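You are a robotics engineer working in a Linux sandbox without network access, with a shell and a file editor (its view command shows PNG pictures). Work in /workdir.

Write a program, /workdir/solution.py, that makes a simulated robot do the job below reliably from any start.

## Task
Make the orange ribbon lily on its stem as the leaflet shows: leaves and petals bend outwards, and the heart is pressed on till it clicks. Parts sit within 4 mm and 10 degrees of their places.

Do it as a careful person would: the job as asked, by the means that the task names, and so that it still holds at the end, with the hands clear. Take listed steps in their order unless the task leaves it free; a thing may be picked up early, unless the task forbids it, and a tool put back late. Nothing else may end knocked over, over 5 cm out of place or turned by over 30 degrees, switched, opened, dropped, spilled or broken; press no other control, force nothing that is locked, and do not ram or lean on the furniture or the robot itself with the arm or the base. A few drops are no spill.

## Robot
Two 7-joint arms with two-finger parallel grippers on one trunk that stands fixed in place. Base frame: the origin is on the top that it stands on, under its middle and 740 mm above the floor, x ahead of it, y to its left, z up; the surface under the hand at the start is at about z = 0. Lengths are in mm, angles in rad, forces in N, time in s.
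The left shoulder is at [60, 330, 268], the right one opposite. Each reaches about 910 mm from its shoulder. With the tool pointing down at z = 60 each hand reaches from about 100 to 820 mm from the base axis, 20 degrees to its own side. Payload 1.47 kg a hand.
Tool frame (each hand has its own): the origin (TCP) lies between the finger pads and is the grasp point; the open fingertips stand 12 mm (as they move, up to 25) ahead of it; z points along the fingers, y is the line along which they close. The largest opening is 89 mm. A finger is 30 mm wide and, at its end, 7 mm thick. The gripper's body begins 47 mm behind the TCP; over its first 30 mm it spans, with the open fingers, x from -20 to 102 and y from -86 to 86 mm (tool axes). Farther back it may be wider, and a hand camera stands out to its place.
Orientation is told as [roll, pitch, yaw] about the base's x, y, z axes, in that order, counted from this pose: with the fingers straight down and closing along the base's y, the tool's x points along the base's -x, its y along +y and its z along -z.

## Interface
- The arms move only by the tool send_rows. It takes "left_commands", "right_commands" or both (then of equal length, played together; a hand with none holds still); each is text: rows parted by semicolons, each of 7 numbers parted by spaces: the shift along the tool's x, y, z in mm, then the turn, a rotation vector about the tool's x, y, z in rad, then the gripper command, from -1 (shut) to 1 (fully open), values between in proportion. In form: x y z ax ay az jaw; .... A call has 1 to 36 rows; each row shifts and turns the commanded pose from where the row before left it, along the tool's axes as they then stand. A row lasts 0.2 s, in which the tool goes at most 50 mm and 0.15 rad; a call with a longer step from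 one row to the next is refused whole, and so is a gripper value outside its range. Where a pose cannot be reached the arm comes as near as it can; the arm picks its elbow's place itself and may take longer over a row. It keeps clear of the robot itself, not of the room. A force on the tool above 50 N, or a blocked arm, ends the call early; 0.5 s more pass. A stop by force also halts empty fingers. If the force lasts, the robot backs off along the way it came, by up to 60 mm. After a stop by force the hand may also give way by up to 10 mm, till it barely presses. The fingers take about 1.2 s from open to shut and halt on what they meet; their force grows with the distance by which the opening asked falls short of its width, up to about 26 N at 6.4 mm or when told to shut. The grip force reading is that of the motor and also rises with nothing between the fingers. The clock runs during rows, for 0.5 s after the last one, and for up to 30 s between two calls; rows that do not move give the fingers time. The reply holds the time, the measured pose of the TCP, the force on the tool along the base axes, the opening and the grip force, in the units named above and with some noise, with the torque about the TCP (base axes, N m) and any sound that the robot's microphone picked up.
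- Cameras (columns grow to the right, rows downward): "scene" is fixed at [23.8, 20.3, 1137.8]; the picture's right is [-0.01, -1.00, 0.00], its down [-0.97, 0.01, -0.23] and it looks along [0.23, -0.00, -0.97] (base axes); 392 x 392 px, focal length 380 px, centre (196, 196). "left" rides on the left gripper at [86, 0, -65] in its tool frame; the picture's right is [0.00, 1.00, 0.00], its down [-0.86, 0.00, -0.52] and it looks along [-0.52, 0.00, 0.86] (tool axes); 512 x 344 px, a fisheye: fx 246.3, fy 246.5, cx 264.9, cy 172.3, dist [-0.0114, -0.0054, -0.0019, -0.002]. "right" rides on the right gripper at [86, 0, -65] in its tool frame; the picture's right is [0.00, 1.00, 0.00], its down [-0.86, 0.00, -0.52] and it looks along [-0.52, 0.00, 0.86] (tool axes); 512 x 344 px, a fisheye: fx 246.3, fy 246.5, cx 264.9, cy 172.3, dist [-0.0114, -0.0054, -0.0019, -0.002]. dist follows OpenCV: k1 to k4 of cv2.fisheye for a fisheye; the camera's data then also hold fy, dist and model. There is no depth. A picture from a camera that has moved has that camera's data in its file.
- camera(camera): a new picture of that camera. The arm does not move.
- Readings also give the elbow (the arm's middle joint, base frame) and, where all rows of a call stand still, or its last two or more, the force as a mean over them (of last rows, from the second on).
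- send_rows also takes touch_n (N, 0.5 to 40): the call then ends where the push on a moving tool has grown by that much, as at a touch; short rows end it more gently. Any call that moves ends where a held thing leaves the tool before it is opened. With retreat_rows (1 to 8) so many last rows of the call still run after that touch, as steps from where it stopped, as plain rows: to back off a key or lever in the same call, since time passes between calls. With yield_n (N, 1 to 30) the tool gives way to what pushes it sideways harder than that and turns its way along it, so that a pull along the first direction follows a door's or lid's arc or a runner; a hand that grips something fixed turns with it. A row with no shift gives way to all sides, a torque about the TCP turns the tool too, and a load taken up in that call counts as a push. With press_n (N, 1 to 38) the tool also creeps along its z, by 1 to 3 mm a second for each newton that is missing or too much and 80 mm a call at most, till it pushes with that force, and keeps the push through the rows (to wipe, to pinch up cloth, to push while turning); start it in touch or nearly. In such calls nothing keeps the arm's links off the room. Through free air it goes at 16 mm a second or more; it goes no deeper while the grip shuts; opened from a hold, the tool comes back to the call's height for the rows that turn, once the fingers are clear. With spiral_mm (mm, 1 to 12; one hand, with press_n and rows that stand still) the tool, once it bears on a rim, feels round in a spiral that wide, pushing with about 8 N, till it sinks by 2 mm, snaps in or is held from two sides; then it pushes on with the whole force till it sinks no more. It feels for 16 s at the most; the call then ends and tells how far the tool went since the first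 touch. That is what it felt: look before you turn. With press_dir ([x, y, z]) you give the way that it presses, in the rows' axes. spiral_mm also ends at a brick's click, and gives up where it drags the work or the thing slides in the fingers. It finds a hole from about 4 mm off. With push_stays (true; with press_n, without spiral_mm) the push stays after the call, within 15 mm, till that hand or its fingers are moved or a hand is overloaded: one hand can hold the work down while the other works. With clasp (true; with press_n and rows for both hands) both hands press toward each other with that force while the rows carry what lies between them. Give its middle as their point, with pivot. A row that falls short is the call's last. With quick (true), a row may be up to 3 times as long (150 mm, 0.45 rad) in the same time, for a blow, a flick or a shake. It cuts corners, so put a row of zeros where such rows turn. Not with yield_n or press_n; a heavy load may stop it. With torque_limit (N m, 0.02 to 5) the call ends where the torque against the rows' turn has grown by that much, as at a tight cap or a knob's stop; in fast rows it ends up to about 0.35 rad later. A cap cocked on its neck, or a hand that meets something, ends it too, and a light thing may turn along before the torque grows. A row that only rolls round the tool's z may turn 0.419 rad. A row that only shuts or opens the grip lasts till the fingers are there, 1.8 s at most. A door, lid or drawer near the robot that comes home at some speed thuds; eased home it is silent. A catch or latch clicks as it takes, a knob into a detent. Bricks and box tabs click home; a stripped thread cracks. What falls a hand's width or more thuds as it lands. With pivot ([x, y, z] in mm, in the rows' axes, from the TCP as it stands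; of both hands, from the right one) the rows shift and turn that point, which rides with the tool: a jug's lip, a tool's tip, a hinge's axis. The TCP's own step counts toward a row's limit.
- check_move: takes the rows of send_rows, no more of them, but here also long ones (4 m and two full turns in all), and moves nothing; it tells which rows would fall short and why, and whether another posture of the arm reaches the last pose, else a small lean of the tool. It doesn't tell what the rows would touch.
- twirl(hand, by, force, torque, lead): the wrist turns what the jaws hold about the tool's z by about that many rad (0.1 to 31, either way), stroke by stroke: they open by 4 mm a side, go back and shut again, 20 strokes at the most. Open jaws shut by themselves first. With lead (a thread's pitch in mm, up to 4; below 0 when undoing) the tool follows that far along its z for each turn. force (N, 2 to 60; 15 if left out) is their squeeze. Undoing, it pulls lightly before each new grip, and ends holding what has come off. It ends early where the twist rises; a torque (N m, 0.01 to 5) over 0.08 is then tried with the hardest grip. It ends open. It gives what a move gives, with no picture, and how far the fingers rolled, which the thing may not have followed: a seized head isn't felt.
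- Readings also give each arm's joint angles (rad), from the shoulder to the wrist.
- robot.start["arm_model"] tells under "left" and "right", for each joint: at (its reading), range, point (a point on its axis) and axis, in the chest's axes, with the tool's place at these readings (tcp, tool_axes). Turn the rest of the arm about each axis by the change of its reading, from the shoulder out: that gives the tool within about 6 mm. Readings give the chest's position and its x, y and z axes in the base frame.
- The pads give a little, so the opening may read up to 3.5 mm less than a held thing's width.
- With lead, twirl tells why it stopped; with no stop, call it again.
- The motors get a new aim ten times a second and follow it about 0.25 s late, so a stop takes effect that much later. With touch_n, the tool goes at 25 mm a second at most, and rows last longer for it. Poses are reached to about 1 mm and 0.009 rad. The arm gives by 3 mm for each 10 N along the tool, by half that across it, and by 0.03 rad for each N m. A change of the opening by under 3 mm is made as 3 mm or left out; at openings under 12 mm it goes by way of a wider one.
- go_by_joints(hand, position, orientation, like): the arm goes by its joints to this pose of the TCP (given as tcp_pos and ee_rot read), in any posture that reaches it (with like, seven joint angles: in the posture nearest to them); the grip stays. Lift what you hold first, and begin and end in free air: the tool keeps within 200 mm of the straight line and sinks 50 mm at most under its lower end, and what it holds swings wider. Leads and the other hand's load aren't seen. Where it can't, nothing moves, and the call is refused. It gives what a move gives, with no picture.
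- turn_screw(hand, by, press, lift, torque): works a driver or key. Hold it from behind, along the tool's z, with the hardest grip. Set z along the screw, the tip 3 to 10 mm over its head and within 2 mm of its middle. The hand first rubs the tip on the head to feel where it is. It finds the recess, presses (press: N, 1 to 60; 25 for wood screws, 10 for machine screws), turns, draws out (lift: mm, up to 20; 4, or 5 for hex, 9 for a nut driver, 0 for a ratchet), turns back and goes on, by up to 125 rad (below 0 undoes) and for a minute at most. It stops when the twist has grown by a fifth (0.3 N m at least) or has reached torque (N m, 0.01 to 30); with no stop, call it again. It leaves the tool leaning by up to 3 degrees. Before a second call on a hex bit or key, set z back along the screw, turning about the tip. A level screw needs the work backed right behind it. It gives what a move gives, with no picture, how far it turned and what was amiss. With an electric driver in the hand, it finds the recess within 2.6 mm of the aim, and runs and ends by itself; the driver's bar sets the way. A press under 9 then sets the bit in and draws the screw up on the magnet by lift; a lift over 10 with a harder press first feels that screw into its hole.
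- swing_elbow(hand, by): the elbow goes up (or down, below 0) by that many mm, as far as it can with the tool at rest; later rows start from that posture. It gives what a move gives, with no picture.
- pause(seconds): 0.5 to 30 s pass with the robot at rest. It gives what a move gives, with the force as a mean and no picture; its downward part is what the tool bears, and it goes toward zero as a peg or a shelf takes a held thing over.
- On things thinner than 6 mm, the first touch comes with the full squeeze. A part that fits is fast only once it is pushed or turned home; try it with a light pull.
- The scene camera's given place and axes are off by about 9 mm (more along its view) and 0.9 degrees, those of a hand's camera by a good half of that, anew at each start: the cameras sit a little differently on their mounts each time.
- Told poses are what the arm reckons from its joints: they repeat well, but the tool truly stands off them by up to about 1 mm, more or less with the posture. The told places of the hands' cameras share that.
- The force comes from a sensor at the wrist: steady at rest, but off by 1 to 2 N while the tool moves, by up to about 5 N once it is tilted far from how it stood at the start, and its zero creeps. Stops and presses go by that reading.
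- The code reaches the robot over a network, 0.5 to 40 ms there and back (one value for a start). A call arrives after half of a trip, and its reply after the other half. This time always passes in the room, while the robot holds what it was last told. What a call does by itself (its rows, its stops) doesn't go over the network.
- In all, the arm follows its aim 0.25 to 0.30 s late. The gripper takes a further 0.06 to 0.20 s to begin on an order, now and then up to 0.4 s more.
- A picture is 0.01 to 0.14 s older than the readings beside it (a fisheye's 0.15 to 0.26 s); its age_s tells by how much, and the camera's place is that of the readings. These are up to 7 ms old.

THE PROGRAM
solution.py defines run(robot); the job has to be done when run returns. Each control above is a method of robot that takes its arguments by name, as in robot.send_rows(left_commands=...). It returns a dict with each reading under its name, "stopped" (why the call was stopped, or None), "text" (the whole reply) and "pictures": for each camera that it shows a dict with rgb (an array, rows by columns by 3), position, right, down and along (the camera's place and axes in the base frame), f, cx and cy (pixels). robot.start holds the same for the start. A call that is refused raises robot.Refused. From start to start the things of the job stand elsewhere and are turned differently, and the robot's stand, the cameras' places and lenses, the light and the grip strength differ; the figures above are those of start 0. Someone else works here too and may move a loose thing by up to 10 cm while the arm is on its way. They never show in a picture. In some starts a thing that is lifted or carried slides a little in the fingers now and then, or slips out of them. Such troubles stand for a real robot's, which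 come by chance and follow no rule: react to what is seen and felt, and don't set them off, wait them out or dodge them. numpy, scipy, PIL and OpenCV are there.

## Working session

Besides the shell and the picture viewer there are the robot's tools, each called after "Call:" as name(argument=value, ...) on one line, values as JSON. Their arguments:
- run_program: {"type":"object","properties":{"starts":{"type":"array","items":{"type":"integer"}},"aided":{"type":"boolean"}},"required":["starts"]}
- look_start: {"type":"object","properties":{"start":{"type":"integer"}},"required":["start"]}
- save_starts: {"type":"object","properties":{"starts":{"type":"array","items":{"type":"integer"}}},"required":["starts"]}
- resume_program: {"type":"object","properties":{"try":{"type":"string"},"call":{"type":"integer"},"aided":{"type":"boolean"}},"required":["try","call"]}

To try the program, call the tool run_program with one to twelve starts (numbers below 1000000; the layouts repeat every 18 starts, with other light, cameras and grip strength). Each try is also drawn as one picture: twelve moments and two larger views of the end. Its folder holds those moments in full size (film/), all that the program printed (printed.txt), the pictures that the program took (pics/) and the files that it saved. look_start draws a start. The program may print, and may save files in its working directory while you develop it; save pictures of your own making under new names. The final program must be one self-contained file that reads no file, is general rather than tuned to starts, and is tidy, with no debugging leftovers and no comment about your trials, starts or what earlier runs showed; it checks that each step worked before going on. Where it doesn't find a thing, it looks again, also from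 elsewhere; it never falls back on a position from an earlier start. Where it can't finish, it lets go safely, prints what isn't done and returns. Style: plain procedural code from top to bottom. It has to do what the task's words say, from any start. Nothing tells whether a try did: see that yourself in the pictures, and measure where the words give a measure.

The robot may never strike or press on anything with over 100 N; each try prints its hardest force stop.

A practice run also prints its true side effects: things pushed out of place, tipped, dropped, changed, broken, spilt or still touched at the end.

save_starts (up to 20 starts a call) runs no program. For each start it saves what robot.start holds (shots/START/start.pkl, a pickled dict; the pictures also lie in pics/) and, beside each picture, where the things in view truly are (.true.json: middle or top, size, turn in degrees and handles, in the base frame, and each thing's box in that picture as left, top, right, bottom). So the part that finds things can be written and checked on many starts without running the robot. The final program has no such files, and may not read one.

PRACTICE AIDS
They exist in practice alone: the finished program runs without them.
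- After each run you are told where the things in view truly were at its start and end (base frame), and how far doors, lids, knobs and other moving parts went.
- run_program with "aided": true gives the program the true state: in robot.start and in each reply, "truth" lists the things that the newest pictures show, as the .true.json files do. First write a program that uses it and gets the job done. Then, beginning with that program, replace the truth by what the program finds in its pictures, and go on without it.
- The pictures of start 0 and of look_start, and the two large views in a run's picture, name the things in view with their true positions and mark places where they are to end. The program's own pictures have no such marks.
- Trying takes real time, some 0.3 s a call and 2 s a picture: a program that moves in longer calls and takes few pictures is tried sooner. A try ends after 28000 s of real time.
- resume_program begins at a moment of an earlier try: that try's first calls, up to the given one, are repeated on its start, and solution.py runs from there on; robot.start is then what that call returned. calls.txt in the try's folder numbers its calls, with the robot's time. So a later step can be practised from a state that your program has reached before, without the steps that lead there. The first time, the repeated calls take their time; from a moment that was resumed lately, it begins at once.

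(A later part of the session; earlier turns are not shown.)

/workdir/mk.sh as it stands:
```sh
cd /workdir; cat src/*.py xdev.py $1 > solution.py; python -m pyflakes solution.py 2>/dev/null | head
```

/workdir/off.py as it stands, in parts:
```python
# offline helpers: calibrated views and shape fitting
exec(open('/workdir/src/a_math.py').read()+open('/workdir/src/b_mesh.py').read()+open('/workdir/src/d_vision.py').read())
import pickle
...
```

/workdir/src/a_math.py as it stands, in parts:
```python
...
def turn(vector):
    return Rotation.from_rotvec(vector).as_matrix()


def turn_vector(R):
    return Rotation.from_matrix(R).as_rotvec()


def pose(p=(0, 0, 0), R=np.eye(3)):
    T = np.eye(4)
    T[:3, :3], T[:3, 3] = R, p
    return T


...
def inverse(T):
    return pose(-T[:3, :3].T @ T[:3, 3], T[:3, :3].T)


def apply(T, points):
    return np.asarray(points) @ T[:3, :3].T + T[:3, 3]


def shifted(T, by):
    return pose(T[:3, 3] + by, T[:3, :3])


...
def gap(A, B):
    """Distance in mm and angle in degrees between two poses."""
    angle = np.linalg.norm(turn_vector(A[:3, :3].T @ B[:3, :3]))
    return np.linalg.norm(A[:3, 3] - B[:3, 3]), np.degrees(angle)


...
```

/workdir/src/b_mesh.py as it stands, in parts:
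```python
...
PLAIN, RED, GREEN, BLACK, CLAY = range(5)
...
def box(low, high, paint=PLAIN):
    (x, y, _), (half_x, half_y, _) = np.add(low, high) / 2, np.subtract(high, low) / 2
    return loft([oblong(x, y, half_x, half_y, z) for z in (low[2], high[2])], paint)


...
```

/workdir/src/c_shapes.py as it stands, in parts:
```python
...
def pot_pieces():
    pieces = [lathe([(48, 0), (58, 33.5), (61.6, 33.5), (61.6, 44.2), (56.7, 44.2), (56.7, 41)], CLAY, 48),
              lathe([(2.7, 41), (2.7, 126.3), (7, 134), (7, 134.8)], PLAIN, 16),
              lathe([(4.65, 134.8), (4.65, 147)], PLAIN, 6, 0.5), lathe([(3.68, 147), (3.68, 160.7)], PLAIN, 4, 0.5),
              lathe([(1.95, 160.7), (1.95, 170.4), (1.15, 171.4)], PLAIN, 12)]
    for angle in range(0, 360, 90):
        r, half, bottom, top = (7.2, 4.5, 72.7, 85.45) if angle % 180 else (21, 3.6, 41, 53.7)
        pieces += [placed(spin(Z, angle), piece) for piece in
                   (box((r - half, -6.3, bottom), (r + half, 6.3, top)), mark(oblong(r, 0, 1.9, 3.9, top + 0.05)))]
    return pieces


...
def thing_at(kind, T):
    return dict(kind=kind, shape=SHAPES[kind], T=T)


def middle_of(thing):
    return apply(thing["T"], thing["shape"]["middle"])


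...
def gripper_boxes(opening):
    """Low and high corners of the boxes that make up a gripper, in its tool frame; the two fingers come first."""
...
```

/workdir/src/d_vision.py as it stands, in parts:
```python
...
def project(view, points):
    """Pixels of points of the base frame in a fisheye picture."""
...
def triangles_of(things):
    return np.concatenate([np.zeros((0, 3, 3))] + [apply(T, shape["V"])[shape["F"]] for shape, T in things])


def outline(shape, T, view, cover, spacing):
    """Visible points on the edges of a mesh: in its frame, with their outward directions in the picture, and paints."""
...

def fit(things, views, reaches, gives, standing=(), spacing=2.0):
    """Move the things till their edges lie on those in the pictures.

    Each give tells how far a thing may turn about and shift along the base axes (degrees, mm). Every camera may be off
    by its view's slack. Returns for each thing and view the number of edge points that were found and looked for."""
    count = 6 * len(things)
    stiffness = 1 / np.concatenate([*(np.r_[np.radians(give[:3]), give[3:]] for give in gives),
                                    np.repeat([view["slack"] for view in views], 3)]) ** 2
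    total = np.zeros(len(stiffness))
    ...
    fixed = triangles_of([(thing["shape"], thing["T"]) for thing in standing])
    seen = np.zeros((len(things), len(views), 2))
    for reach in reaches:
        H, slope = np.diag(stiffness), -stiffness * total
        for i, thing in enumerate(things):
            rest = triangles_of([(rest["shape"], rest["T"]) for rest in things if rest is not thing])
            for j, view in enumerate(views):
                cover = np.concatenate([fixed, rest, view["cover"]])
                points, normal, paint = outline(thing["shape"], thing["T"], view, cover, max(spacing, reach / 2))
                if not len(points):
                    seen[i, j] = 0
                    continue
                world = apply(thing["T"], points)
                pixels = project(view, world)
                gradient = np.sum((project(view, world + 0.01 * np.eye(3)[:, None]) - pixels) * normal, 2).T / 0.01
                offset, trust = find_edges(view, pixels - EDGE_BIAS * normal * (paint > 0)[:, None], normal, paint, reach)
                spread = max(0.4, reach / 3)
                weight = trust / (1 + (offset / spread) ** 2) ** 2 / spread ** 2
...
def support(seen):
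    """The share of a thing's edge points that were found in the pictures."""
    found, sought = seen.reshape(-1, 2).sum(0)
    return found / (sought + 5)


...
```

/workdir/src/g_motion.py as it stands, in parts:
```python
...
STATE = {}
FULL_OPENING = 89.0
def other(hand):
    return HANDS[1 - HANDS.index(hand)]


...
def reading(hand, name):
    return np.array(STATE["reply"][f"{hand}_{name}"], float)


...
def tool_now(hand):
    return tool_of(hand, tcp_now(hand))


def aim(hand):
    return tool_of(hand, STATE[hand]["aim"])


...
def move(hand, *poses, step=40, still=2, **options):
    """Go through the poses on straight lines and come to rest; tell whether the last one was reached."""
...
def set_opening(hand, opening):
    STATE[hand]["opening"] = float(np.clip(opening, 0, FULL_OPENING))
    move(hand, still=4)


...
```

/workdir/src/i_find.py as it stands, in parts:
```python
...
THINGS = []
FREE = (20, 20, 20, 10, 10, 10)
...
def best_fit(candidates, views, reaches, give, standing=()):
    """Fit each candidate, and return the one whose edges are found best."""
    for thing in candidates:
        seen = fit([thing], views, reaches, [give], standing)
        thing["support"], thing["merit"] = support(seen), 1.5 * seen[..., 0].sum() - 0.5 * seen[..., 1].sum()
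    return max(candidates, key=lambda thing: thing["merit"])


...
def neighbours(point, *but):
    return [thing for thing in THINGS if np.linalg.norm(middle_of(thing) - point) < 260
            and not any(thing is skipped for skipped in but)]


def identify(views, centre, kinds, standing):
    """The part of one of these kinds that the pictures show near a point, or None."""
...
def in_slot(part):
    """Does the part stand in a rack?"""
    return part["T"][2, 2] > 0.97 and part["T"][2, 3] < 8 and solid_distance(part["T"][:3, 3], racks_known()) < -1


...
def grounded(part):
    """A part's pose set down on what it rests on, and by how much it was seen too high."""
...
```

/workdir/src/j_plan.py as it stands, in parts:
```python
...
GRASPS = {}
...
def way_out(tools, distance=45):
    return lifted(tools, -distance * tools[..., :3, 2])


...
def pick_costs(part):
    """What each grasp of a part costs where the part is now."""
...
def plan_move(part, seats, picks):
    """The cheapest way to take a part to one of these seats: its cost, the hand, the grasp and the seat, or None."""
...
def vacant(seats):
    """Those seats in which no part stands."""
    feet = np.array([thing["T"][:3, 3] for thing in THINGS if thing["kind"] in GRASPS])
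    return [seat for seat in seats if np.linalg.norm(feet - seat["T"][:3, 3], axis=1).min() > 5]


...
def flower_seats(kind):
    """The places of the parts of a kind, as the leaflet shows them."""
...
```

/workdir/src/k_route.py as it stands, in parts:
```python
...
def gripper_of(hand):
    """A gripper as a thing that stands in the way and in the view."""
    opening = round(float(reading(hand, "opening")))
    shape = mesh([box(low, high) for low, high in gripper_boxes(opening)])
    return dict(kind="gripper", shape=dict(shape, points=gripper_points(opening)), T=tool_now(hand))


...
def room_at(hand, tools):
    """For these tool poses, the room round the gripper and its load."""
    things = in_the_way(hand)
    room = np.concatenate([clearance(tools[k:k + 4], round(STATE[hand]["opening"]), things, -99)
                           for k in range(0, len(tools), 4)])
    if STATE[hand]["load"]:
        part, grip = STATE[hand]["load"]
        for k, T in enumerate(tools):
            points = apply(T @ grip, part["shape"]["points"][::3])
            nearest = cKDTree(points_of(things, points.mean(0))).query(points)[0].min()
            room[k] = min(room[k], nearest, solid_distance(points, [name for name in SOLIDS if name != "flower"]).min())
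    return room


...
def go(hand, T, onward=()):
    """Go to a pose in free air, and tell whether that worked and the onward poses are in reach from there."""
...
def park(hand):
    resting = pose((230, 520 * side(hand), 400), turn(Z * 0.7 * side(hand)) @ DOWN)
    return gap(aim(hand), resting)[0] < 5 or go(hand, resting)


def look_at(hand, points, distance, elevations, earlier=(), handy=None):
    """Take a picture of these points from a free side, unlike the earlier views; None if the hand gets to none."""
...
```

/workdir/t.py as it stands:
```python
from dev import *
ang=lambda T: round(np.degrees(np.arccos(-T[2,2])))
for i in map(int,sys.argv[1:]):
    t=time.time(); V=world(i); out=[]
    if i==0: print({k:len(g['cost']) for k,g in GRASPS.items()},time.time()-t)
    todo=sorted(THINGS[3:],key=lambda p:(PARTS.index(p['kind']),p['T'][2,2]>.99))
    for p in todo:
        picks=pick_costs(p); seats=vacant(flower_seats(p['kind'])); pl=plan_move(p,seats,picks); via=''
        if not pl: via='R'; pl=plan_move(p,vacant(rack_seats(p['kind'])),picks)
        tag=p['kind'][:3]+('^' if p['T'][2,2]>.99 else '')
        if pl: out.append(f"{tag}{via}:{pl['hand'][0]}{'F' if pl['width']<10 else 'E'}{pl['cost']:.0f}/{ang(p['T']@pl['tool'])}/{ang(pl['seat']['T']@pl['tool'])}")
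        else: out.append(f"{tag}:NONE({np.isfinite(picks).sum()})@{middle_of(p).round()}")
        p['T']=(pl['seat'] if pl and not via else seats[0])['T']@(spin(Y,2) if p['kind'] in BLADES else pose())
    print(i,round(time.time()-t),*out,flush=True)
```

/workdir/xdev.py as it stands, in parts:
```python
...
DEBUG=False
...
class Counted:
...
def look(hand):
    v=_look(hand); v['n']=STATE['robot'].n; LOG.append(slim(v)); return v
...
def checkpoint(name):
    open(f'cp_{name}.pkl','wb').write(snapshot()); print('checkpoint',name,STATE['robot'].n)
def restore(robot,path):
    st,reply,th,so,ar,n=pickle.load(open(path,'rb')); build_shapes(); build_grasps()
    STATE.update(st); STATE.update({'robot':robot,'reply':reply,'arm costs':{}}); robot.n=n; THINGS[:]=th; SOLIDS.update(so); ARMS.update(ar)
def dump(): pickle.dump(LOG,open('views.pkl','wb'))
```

```bash
cd /workdir; python - <<'E'
s=open('/workdir/src/d_vision.py').read()
s=s.replace("def fit(things, views, reaches, gives, standing=(), spacing=2.0):","def fit(things, views, reaches, gives, standing=()):")
s=s.replace('''cover, max(spacing, reach / 2))
''','''cover, max(1.5, reach / 1.5))
                if "focus" in thing:
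                    near = np.linalg.norm(points - thing["focus"], axis=1) < 48
                    points, normal, paint = points[near], normal[near], paint[near]
''')
open('/workdir/src/d_vision.py','w').write(s)
s=open('/workdir/src/c_shapes.py').read()
s=s.replace("(7, 134.8)], PLAIN, 16)","(7, 134.8)], GREEN, 16)").replace("147)], PLAIN, 6","147)], GREEN, 6").replace("160.7)], PLAIN, 4","160.7)], GREEN, 4").replace("171.4)], PLAIN, 12","171.4)], GREEN, 12")
open('/workdir/src/c_shapes.py','w').write(s)
s=open('/workdir/src/k_route.py').read()
s=s.replace("box(low, high) for low, high in gripper_boxes(opening)])\n    return dict(kind=\"gripper\"","box(low - 0.7, high + 0.7) for low, high in gripper_boxes(opening)])\n    return dict(kind=\"gripper\"")
open('/workdir/src/k_route.py','w').write(s)
E
cat > src/m_hands.py <<'E'


# ---------------------------------------------------------------- picking parts up and putting them in

def force(hand):
    return reading(hand, "mean force")


def sample_points(part):
    return apply(part["T"], part["shape"]["patches"]["points"][::4])


def refit(part, views):
    """Measure a part anew, in case of doubt without trusting its last pose; tell whether the pictures show it."""
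    centre = sample_points(part).mean(0)
    standing = neighbours(centre, part)
    best = best_fit([thing_at(part["kind"], part["T"])], views, (8, 5, 3, 2, 1.5), FREE, standing)
    if best["support"] < 0.8:
        rival = identify(views, centre, [part["kind"]], standing)
        best = rival if rival and rival["merit"] > best["merit"] else best
    if DEBUG: print('   refit', part['kind'], round(best['support'], 2), np.array(gap(best['T'], part['T'])))
    if best["support"] > 0.6:
        part["T"] = best["T"]
    return best["support"] > 0.6


def examine(hand, part, handy):
    """Look at a loose part closely from three sides, and level the hand's frame on what the part rests on."""
    views = []
    set_opening(hand, FULL_OPENING)
    for _ in range(3):
        view = look_at(hand, sample_points(part), 175, (45, 60, 75), views, handy)
        views += [view] if view else []
    if len(views) < 2 or not refit(part, views):
        return False
    part["T"], above = grounded(part)
    STATE[hand]["shift"] = STATE[hand]["shift"] - above * Z
    if DEBUG: print('   above', round(above, 2))
    return True


def trim(hand, point, goal, upright=None):
    """Bring a point of the tool frame right over a goal. The arm steps by whole millimetres, so tilts do the rest."""
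    tilts = np.radians(list(itertools.product((0, -0.5, 0.5), repeat=3)))
    for _ in range(6):
        tool = tool_now(hand)
        error = goal - apply(tool, point)
        if np.linalg.norm(error[:2]) < 0.22:
            break
        rest = error - np.cross(tilts, tool[:3, :3] @ point)
        steps = np.round(rest)
        askew = np.degrees(np.linalg.norm(tilts + turn_vector(tool[:3, :3] @ upright.T), axis=1))
        k = np.argmin(np.linalg.norm((rest - steps)[:, :2], axis=1) + 0.04 * askew ** 2 + 0.02 * np.count_nonzero(tilts, 1))
        move(hand, pose(aim(hand)[:3, 3] + steps[k] * (1, 1, 0), turn(tilts[k]) @ aim(hand)[:3, :3]))


def pick(plan, part):
    """Take a part with the planned grasp and lift it; tell whether the fingers hold something."""
    hand, tool = plan["hand"], part["T"] @ plan["tool"]
    up = shifted(tool, 35 * (part["T"][:3, 2] if in_slot(part) else Z))
    if not go(hand, way_out(tool), (tool,)):
        return False
    set_opening(hand, plan["opening"])
    rest = force(hand)
    move(hand, way_out(tool, 4), step=15)
    for back in (1.5, 0):
        move(hand, shifted(aim(hand), np.round((way_out(tool, back) - tool_now(hand))[:3, 3])))
        if np.linalg.norm(force(hand) - rest) > 2.5:
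            move(hand, shifted(aim(hand), Z))
            break
    if DEBUG: print('   at grasp', (tool_now(hand) - tool)[:3, 3], force(hand) - rest, reading(hand, 'opening'), plan['opening'])
    STATE[hand]["opening"] = 0.0
    move(hand, still=7)
    if DEBUG: print('   gripped', force(hand) - rest, reading(hand, 'opening'), round(plan['width'], 1), reading(hand, 'gripper_force'))
    STATE[hand]["load"] = part, inverse(plan["tool"])
    STATE[hand]["opening"] = 0.0
    move(hand, up, step=10)
    return True


def watch(hand, seat):
    """Measure with both cameras how the held part stands to its seat; return the views, or None if it isn't there."""
    part, base = STATE[hand]["load"][0], seat["base"]
    points = np.array([part["T"][:3, 3], apply(part["T"], 12 * Z), seat["T"][:3, 3] + seat["depth"] * Z])
    views = []
    for _ in range(2):
        view = look_at(other(hand), points, 210, (20, 35, 50), views)
        views += [dict(view, slack=1.0)] if view else []
    views.append(look(hand))
    return views


def measure(hand, seat, views, reaches, gives):
    part, base = STATE[hand]["load"][0], seat["base"]
    standing = neighbours(seat["T"][:3, 3], part, base) + [gripper_of(hand)]
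    copies = [dict(part), dict(base, focus=seat["local"][:3, 3] + seat["depth"] * Z)]
    seen = fit(copies, views, reaches, gives, standing)
    if DEBUG: print('   measure', round(support(seen[0]), 2), round(support(seen[1]), 2), seen[..., 1].ravel(), 'part', (copies[0]['T'] - part['T'])[:3, 3], round(gap(copies[0]['T'], part['T'])[1], 1), 'seat', (copies[1]['T'] @ seat['local'] - seat['T'])[:3, 3], round(gap(copies[1]['T'], base['T'])[1], 1))
    part["T"], base["T"] = copies[0]["T"], copies[1]["T"]
    seat["T"] = base["T"] @ seat["local"]
    STATE[hand]["load"] = part, inverse(tool_now(hand)) @ part["T"]
E
python - <<'E'
s=open('/workdir/src/k_route.py').read()
s=s.replace('round(STATE[hand]["opening"])','round(float(reading(hand, "opening")))')
open('/workdir/src/k_route.py','w').write(s)
E
cat >> xdev.py <<'E'
def save(v,things,name,centre,size=60,scale=4,standing=()):
    c=project(v,np.array(centre,float)); M=np.array([[1/scale,0,c[0]-size],[0,1/scale,c[1]-size]])
    im=cv2.warpAffine(255*(v['rgb']/255)**.7,M,(int(2*size*scale),)*2,flags=cv2.INTER_CUBIC|cv2.WARP_INVERSE_MAP).clip(0,255).astype(np.uint8)[:,:,::-1].copy()
    for t in things:
        cover=np.concatenate([v['cover'],triangles_of([(s['shape'],s['T']) for s in list(things)+list(standing) if s is not t])])
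        pts,n,pa=outline(t['shape'],t['T'],v,cover,2); uv=(project(v,apply(t['T'],pts))-c+size)*scale
        for u,k in zip(uv,pa): cv2.circle(im,tuple(np.round(u*8).astype(int)),5,(255,255,0) if k else (0,255,255),-1,cv2.LINE_AA,3)
    if name: cv2.imwrite(name,im)
    return im
E
cat > x7.py <<'E'

def near(c): return min(THINGS,key=lambda t:np.linalg.norm(middle_of(t)-c))
def probe(h,seat,off,deep=4):
    part,H=STATE[h]['load']; mouth=seat['T'][:3,3]+seat['depth']*Z; R=(seat['T']@inverse(H))[:3,:3]
    goal=mouth+seat['T'][:3,:3]@np.r_[off,0]
    move(h,shifted(aim(h),np.round(goal+2*Z-part['T'][:3,3]))); trim(h,H[:3,3],goal,R); f0=force(h); out=[]
    for k in range(deep+2):
        move(h,shifted(aim(h),-Z)); f=(force(h)-f0)@seat['T'][:3,:3]; p=(part['T'][:3,3]-mouth)@seat['T'][:3,:3]
        if k==1: p1=p
        if np.linalg.norm(f)>2.5: break
    print('probe',p1[:2],'z',p[2].round(1),'f',f)
    return p
def run(robot):
    robot=Counted(robot); restore(robot,'/workdir/runs/010_start0/cp_found.pkl'); global DEBUG; DEBUG=True
    part=near((377,-171,41)); park('left')
    def plan(): return plan_move(part,vacant(flower_seats(part['kind'])),pick_costs(part)+np.where(GRASPS[part['kind']]['width']<10,np.inf,0))
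    pl=plan(); h=pl['hand']; park(other(h)); print(h,pl['cost'],pl['tool'][:3,2],examine(h,part,part['T']@pl['tool']))
    pl=plan(); print(pl['hand'],pick(pl,part)); seat=pl['seat']
    H=STATE[h]['load'][1]; tool=seat['T']@inverse(H); print(go(h,shifted(tool,seat['hover']),(tool,)))
    ims=[]
    for k in range(2):
        V=watch(h,seat); measure(h,seat,V,(10,7,5,3,2,1.5,1.5),[(15,15,15,5,5,5),(.2,.2,3,3,3,2)])
        ims+=[save(v,[part,seat['base']],None,part['T'][:3,3],50,4,[gripper_of(h)]) for v in V]
        H=STATE[h]['load'][1]; tool=seat['T']@inverse(H); move(h,shifted(tool,(seat['depth']+4)*Z))
    cv2.imwrite('m.png',np.vstack([np.hstack(ims[:3]),np.hstack(ims[3:])]))
    checkpoint('over')
    for off in [(x,0) for x in(0,.5,-.5,1,-1,1.5,-1.5)]+[(0,y) for y in(.7,-.7,1.3,-1.3,2,-2)]:
        p=probe(h,seat,off); move(h,shifted(aim(h),np.round(2-p[2])*Z))
    V=watch(h,seat); measure(h,seat,V,(3,2,1.5,1.5),[(15,15,15,5,5,5),(.2,.2,3,3,3,2)])
    probe(h,seat,(0,0),14); set_opening(h,pl['opening']); STATE[h]['load']=None; move(h,way_out(aim(h),60)); look(other(h)); dump()
E
sh mk.sh x7.py; python -c "import solution"
```

```text
(no output)
```

Call:
resume_program(try="010_start0", call=116)

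```text
start 0: the program ran to its end; ended at 425 s after 203 calls; force stops 0; side effects: none; picture: runs/011_start0/film.png
truly, at the start (base frame, mm): flower pot middle [292.0, 78.0, 86.0], turned -78.0 degrees; long satin leaf middle [501.0, -248.0, 2.0], turned -56.0 degrees; long satin leaf middle [377.0, -171.0, 41.0], turned 0.0 degrees; short satin leaf middle [367.0, -229.0, 25.0], turned 0.0 degrees; short satin leaf middle [300.0, -429.0, 3.0], turned 147.0 degrees; large petal ring middle [186.0, 359.0, 21.0], turned 92.0 degrees; wide satin petal middle [357.0, 496.0, 1.0], turned -154.0 degrees; wide satin petal middle [288.0, 312.0, 29.0], turned 9.0 degrees; wide satin petal middle [415.0, 270.0, 9.0], turned -157.0 degrees; wide satin petal middle [178.0, 200.0, 6.0], turned -54.0 degrees; wide satin petal middle [288.0, 188.0, 3.0], turned 157.0 degrees; wide satin petal middle [140.0, 474.0, 1.0], turned -160.0 degrees; small petal ring middle [127.0, 0.0, 7.0], turned 14.0 degrees; upright satin petal middle [82.0, -98.0, 2.0], turned -52.0 degrees; upright satin petal middle [273.0, -171.0, 38.0], turned 0.0 degrees; upright satin petal middle [273.0, -229.0, 38.0], turned 0.0 degrees
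truly, at the end (base frame, mm): flower pot middle [292.0, 78.0, 86.0], turned -78.0 degrees; long satin leaf middle [501.0, -248.0, 2.0], turned -56.0 degrees; long satin leaf middle [303.0, 26.0, 80.0], turned -78.0 degrees; short satin leaf middle [300.0, -429.0, 3.0], turned 147.0 degrees; large petal ring middle [186.0, 359.0, 21.0], turned 92.0 degrees; wide satin petal middle [357.0, 496.0, 1.0], turned -154.0 degrees; wide satin petal middle [288.0, 312.0, 29.0], turned 9.0 degrees; wide satin petal middle [415.0, 270.0, 9.0], turned -157.0 degrees; wide satin petal middle [178.0, 200.0, 6.0], turned -54.0 degrees; wide satin petal middle [288.0, 188.0, 3.0], turned 157.0 degrees; wide satin petal middle [140.0, 474.0, 1.0], turned -160.0 degrees; small petal ring middle [127.0, 0.0, 7.0], turned 14.0 degrees; upright satin petal middle [82.0, -98.0, 2.0], turned -52.0 degrees; upright satin petal middle [273.0, -171.0, 38.0], turned 0.0 degrees; upright satin petal middle [273.0, -229.0, 38.0], turned 0.0 degrees; upright satin petal middle [356.0, -31.0, 2.0], turned -20.0 degrees
   refit long leaf 0.92 [1.   0.26]
   above -0.24
right 11.893281880716472 [-0.5   0.   -0.87] True
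   at grasp [-0.07  0.29  0.23] [ 0.06 -0.01 -0.12] 33.2 33.601560556330725
   gripped [0.08 0.03 0.05] 26.4 26.6 25.7
right True
True
   measure 0.87 0.71 [130.  92.   0. 488. 516.   0.] part [-1.42  0.71  0.37] 1.1 seat [-0.19  0.54 -1.03] 0.3
   measure 0.82 0.76 [118. 120.   0. 502. 496.   0.] part [ 0.21 -0.09 -0.06] 0.2 seat [ 0.29 -0.3  -0.26] 0.7
checkpoint over 172
probe [-1.06  0.29] z -4.3 f [-0.15  0.05  0.09]
probe [ 0.3  -0.27] z -2.9 f [-1.86  0.54  1.05]
probe [-0.49  0.03] z -4.5 f [0.02 0.16 0.04]
probe [0.87 0.07] z -2.3 f [-1.37  0.03  0.58]
probe [-0.86  0.1 ] z -4.5 f [0.02 0.1  0.13]
probe [1.16 0.06] z -0.6 f [-0.55 -0.2   2.65]
probe [-1.49  0.21] z -0.7 f [ 0.99 -0.44  3.1 ]
probe [0.   0.42] z -4.7 f [-0.06  0.06  0.19]
probe [ 0.05 -0.93] z -3.9 f [-0.04  0.66  0.28]
probe [-0.3   1.33] z -0.7 f [ 0.53 -0.91  3.27]
probe [-0.37 -0.93] z -4.5 f [0.12 1.25 0.5 ]
probe [0.14 2.05] z 0.1 f [ 0.8  -0.7   2.77]
probe [ 0.15 -2.31] z 0.1 f [ 0.6  -0.76  2.95]
   measure 0.83 0.76 [130. 123.   0. 496. 501.   0.] part [-0.02  0.71  0.61] 1.3 seat [-0.11 -0.08  0.04] 0.1
probe [-0.12 -0.02] z -9.3 f [ 0.39 -1.16  3.34]
```

```bash
cd /workdir && ls && wc -l src/*.py xdev.py dev.py x7.py t.py && cat mk.sh && cat src/a_math.py src/b_mesh.py src/c_shapes.py
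```

```text
ba.py
ba_006_start0_left.pkl
ba_006_start0_right.pkl
ba_006_start18_left.pkl
ba_006_start18_right.pkl
ba_left.pkl
ba_right.pkl
cache
dev.py
fing.pkl
fv_006_start0_left.pkl
fv_006_start0_right.pkl
fv_006_start18_left.pkl
fv_006_start18_right.pkl
geo.py
mk.sh
mont.py
o1
o2
off.py
par0.pkl
par1.pkl
par2.pkl
par3.pkl
par_pot.pkl
par_rest.pkl
par_wide.pkl
pics
runs
shots
shp.py
solution.py
src
start0
t.py
truth.py
v
x1.py
x2.py
x3.py
x4.py
x5.py
x6.py
x7.py
xdev.py
xl2.py
xlib.py
   73 src/a_math.py
   67 src/b_mesh.py
  132 src/c_shapes.py
  191 src/d_vision.py
   97 src/e_arms.py
   66 src/f_room.py
  122 src/g_motion.py
  122 src/h_sight.py
  293 src/i_find.py
  214 src/j_plan.py
  172 src/k_route.py
   44 src/l_survey.py
  101 src/m_hands.py
   37 xdev.py
   68 dev.py
   30 x7.py
   14 t.py
 1843 total
cd /workdir; cat src/*.py xdev.py $1 > solution.py; python -m pyflakes solution.py 2>/dev/null | head
import functools
import itertools

import cv2
import numpy as np
from scipy import ndimage
from scipy.interpolate import CubicSpline
from scipy.sparse.csgraph import connected_components
from scipy.spatial import cKDTree
from scipy.spatial.transform import Rotation

HANDS = ("left", "right")
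X, Y, Z = np.eye(3)
DOWN = np.diag([-1.0, 1.0, -1.0])


# ---------------------------------------------------------------- poses (4 x 4 matrices, mm and rad)

def unit(v):
    return v / (np.linalg.norm(v, axis=-1, keepdims=True) + 1e-12)


def turn(vector):
    return Rotation.from_rotvec(vector).as_matrix()


def turn_vector(R):
    return Rotation.from_matrix(R).as_rotvec()


def pose(p=(0, 0, 0), R=np.eye(3)):
    T = np.eye(4)
    T[:3, :3], T[:3, 3] = R, p
    return T


def spin(axis, degrees):
    return pose(R=turn(axis * np.radians(degrees)))


def inverse(T):
    return pose(-T[:3, :3].T @ T[:3, 3], T[:3, :3].T)


def apply(T, points):
    return np.asarray(points) @ T[:3, :3].T + T[:3, 3]


def shifted(T, by):
    return pose(T[:3, 3] + by, T[:3, :3])


def frame(p, z, x):
    """The pose at p whose z axis is z and whose x axis lies as near to x as it can."""
    z = unit(np.asarray(z, float))
    y = unit(np.cross(z, x))
    return pose(p, np.column_stack([np.cross(y, z), y, z]))


def gap(A, B):
    """Distance in mm and angle in degrees between two poses."""
    angle = np.linalg.norm(turn_vector(A[:3, :3].T @ B[:3, :3]))
    return np.linalg.norm(A[:3, 3] - B[:3, 3]), np.degrees(angle)


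def angle_about(axis, a, b):
    """The turn about the axis that takes the direction a to the direction b."""
    flat = np.sum(a * b, -1) - np.sum(a * axis, -1) * np.sum(b * axis, -1)
    return np.arctan2(np.sum(np.cross(a, b) * axis, -1), flat)


def times(R, v):
    return (R @ v[..., None])[..., 0]


# ---------------------------------------------------------------- meshes

PLAIN, RED, GREEN, BLACK, CLAY = range(5)


def loft(loops, paint, closed=True):
    """The skin over a row of loops of points; closed ones run counter-clockwise and are capped."""
    loops = np.array(loops, float)
    n, m = loops.shape[:2]
    index = np.arange(n * m).reshape(n, m)
    if closed:
        index = np.column_stack([index, index[:, 0]])
    a, b, c, d = (k.ravel() for k in (index[:-1, :-1], index[:-1, 1:], index[1:, 1:], index[1:, :-1]))
    faces = [np.column_stack([a, b, c]), np.column_stack([a, c, d])]
    if closed:
        fan = np.column_stack([np.zeros(m - 2, int), np.arange(1, m - 1), np.arange(2, m)])
        faces += [fan[:, ::-1], fan + (n - 1) * m]
    faces = np.vstack(faces)
    return loops.reshape(-1, 3), faces, np.full(len(faces), paint)


def oblong(x, y, half_x, half_y, z):
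    return [[x + i * half_x, y + j * half_y, z] for i, j in ((1, -1), (1, 1), (-1, 1), (-1, -1))]


def box(low, high, paint=PLAIN):
    (x, y, _), (half_x, half_y, _) = np.add(low, high) / 2, np.subtract(high, low) / 2
    return loft([oblong(x, y, half_x, half_y, z) for z in (low[2], high[2])], paint)


def polygon(radius, z, corners, phase=0.0):
    angle = 2 * np.pi * (np.arange(corners) + phase) / corners
    return np.column_stack([radius * np.cos(angle), radius * np.sin(angle), np.full(corners, z)])


def lathe(profile, paint, corners=24, phase=0.0):
    return loft([polygon(radius, z, corners, phase) for radius, z in profile], paint)


def mark(loop, paint=PLAIN):
    """A flat patch, such as the mouth of a hole."""
    m = len(loop)
    faces = np.column_stack([np.zeros(m - 2, int), np.arange(1, m - 1), np.arange(2, m)])
    return np.array(loop, float), faces, np.full(m - 2, paint)


def placed(T, piece):
    return apply(T, piece[0]), piece[1], piece[2]


def mesh(pieces):
    """Join pieces, and list each edge with the faces on its two sides."""
    first = np.cumsum([0] + [len(piece[0]) for piece in pieces])
    V = np.vstack([piece[0] for piece in pieces])
    F = np.vstack([piece[1] + k for piece, k in zip(pieces, first)])
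    paint = np.concatenate([piece[2] for piece in pieces])
    normal = unit(np.cross(V[F[:, 1]] - V[F[:, 0]], V[F[:, 2]] - V[F[:, 0]]))
    pairs = np.sort(F[:, [0, 1, 1, 2, 2, 0]].reshape(-1, 2), 1)
    key = pairs[:, 0] * len(V) + pairs[:, 1]
    one = np.unique(key, return_index=True)[1]
    other = len(key) - 1 - np.unique(key[::-1], return_index=True)[1]
    sides = np.column_stack([one, other]) // 3
    crease = np.sum(normal[sides[:, 0]] * normal[sides[:, 1]], 1) < 0.62
    return dict(V=V, F=F, paint=paint, normal=normal, centroid=V[F].mean(1), edges=pairs[one], sides=sides,
                rim=one == other, crease=crease, middle=(V.min(0) + V.max(0)) / 2)


# ---------------------------------------------------------------- the shapes of the things

# Length, bend at the root and at the tip in degrees, and half widths at the stations along the midrib.
STATIONS = (0, 0.1, 0.28, 0.5, 0.72, 0.9, 1)
BLADES = {"long leaf": (87.4, 25.9, 69.3, (2.6, 7.9, 12.15, 13.2, 9.96, 4.56, 0.53)),
          "short leaf": (50.8, 39.3, 79.3, (3.25, 6.9, 9.94, 10.6, 8.04, 3.83, 0.68)),
          "wide petal": (65.2, 38.1, 77.4, (3.77, 9.04, 13.9, 15.14, 11.42, 5.27, 0.57)),
          "upright petal": (54.8, 17.9, 32.0, (3.5, 7.57, 11.2, 12.07, 9.14, 4.26, 0.65))}
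# Radius, number of slots, their distance from the axis, and the radius of the hole's corners.
RINGS = {"large ring": (22.7, 6, 17.75, 4.9), "small ring": (14.5, 4, 10.2, 4.05)}
BUD = ((5.6, 19.6), (8.6, 23.6), (10.7, 29.6), (11.9, 35.6), (11.4, 38.0), (9.3, 40.0))
RACK_SLOTS = {"wide rack": [(x, y) for x in (-35, 50) for y in (-75, 0, 75)],
              "mixed rack": [(x, y) for x in (-45, 40) for y in (-87, -29, 29, 87)]}
RACK_HALF, RACK_HOLE = (128.0, 115.0), (-102, 0)
TAB, RING_HEIGHT, RACK_HEIGHT = 11.0, 13.0, 14.0
SHAPES = {}


def blade_point(kind, along, across):
    """Points of a blade (along: 0 to 1, across: -1 to 1); its tab stands on the origin and it bends towards x."""
    length, root, tip, widths = BLADES[kind]
    root, tip = np.radians([root, tip])
    angle = root + (tip - root) * along
    radius = length / (tip - root)
    half = CubicSpline(STATIONS, widths)(along)
    cup = 0.25 * half * np.abs(across) ** 1.8
    x = radius * (np.cos(root) - np.cos(angle)) - cup * np.cos(angle)
    z = radius * (np.sin(angle) - np.sin(root)) + cup * np.sin(angle) + 18.3
    return np.stack(np.broadcast_arrays(x, half * across, z), -1)


def blade_pieces(kind):
    paint = GREEN if "leaf" in kind else RED
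    along = (1 - np.cos(np.linspace(0, np.pi, 19))) / 4 + np.linspace(0, 0.5, 19)
    collar = [polygon(size, z, 12) * (2.05, 3.7, 1) for size, z in ((1, TAB), (1, 17.7), (0.4, 19.9))]
    return [loft(blade_point(kind, along[:, None], np.linspace(-1, 1, 7)), paint, False),
            loft(collar, paint), box((-1.25, -3, 0), (1.25, 3, TAB), GREEN)]


def ring_pieces(kind):
    radius, count, distance, hole = RINGS[kind]
    phase = 0.5 if count == 6 else 0
    top = RING_HEIGHT + 0.05
    pieces = [lathe([(radius - 2, 0), (radius, 3.3), (radius, RING_HEIGHT)], GREEN, 36),
              mark(polygon(hole, top, count, phase)), mark(polygon(hole, -0.05, count, phase)[::-1])]
    return pieces + [placed(spin(Z, 360 / count * k), mark(oblong(distance, 0, 1.6, 3.75, top))) for k in range(count)]


def pot_pieces():
    pieces = [lathe([(48, 0), (58, 33.5), (61.6, 33.5), (61.6, 44.2), (56.7, 44.2), (56.7, 41)], CLAY, 48),
              lathe([(2.7, 41), (2.7, 126.3), (7, 134), (7, 134.8)], GREEN, 16),
              lathe([(4.65, 134.8), (4.65, 147)], GREEN, 6, 0.5), lathe([(3.68, 147), (3.68, 160.7)], GREEN, 4, 0.5),
              lathe([(1.95, 160.7), (1.95, 170.4), (1.15, 171.4)], GREEN, 12)]
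    for angle in range(0, 360, 90):
        r, half, bottom, top = (7.2, 4.5, 72.7, 85.45) if angle % 180 else (21, 3.6, 41, 53.7)
        pieces += [placed(spin(Z, angle), piece) for piece in
                   (box((r - half, -6.3, bottom), (r + half, 6.3, top)), mark(oblong(r, 0, 1.9, 3.9, top + 0.05)))]
    return pieces


def rack_pieces(kind):
    top = RACK_HEIGHT + 0.05
    pieces = [loft([oblong(0, 0, *RACK_HALF, z) for z in (0, RACK_HEIGHT)], PLAIN)]
    pieces += [mark(oblong(x, y, 1.9, 3.9, top)) for x, y in RACK_SLOTS[kind]]
    return pieces + [mark(polygon(5.8, top, 16) + (*RACK_HOLE, 0))] * (kind == "mixed rack")


def patches(shape, count=64):
    """A mesh cut down to a few spots of equal area, with their normals and paints."""
    corners = shape["V"][shape["F"]]
    area = np.linalg.norm(np.cross(corners[:, 1] - corners[:, 0], corners[:, 2] - corners[:, 0]), axis=1) / 2
    area *= shape["paint"] != PLAIN
    face = np.searchsorted(np.cumsum(area), (np.arange(count) + 0.5) / count * area.sum())
    shares = np.random.default_rng(0).dirichlet((2, 2, 2), count)
    sheet = np.isin(face, np.flatnonzero(shape["sheet"]))
    return dict(points=np.einsum("nk,nkd->nd", shares, corners[face]), paint=shape["paint"][face],
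                normal=shape["normal"][face] * np.where(sheet, 1, 0.5)[:, None] * area.sum() / count)


def surface_points(shape, spacing):
    """Points all over a mesh, about that far apart."""
    corners = shape["V"][shape["F"]]
    size = np.linalg.norm(corners - np.roll(corners, 1, 1), axis=2).max(1)
    counts = np.ceil(2 * size / spacing).astype(int)
    points = [shape["V"]]
    for count in np.unique(counts):
        shares = np.array([(i, j, count - i - j) for i in range(count + 1) for j in range(count + 1 - i)]) / count
        points.append((shares @ corners[counts == count]).reshape(-1, 3))
    points = np.vstack(points)
    return points[np.unique(np.round(points / spacing), axis=0, return_index=True)[1]]


def build_shapes():
    pieces = {kind: blade_pieces(kind) for kind in BLADES}
    pieces.update({kind: ring_pieces(kind) for kind in RINGS})
    pieces["heart"] = [lathe([(4.9, 0), (4.9, 20.6)], GREEN, 16), lathe(BUD, RED, 16)]
    pieces["pot"] = pot_pieces()
    pieces.update({kind: rack_pieces(kind) for kind in RACK_SLOTS})
    for kind in pieces:
        shape = SHAPES[kind] = mesh(pieces[kind])
        if kind not in RACK_SLOTS:
            shape["sheet"] = np.arange(len(shape["F"])) < len(pieces[kind][0][1]) * (kind in BLADES)
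            shape["points"], shape["patches"] = surface_points(shape, 2.0), patches(shape)
            shape["colour"] = np.bincount(shape["patches"]["paint"]).argmax()


def thing_at(kind, T):
    return dict(kind=kind, shape=SHAPES[kind], T=T)


def middle_of(thing):
    return apply(thing["T"], thing["shape"]["middle"])


def fingertip(opening):
    """How far the fingertips stand ahead of the TCP: they swing forward as they shut."""
    return np.sqrt(55 ** 2 - (opening / 2 - 9) ** 2) - 30


def gripper_boxes(opening):
    """Low and high corners of the boxes that make up a gripper, in its tool frame; the two fingers come first."""
    y, tip = opening / 2, fingertip(opening)
    finger = [((-16, y, tip - 38), (16, y + 7, tip)), ((-8, y, tip - 50), (8, y + 13, tip - 11)),
              ((-14, min(y, 10), tip - 75), (14, y + 24, tip - 36)), ((-8, 0, -70), (8, y + 47, tip - 52))]
    boxes = []
    for low, high in finger:
        boxes += [(low, high), ((low[0], -high[1], low[2]), (high[0], -low[1], high[2]))]
    boxes += [((-22, -53, -80), (29, 53, -46)), ((-38, -53, -150), (38, 53, -70)), ((-59, -16, -117), (0, 16, -79)),
              ((70, -17, -97), (112, 17, -56)), ((0, -12, -150), (100, 12, -85)), ((-42, -56, -280), (42, 42, -150))]
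    return np.array(boxes, float)
```

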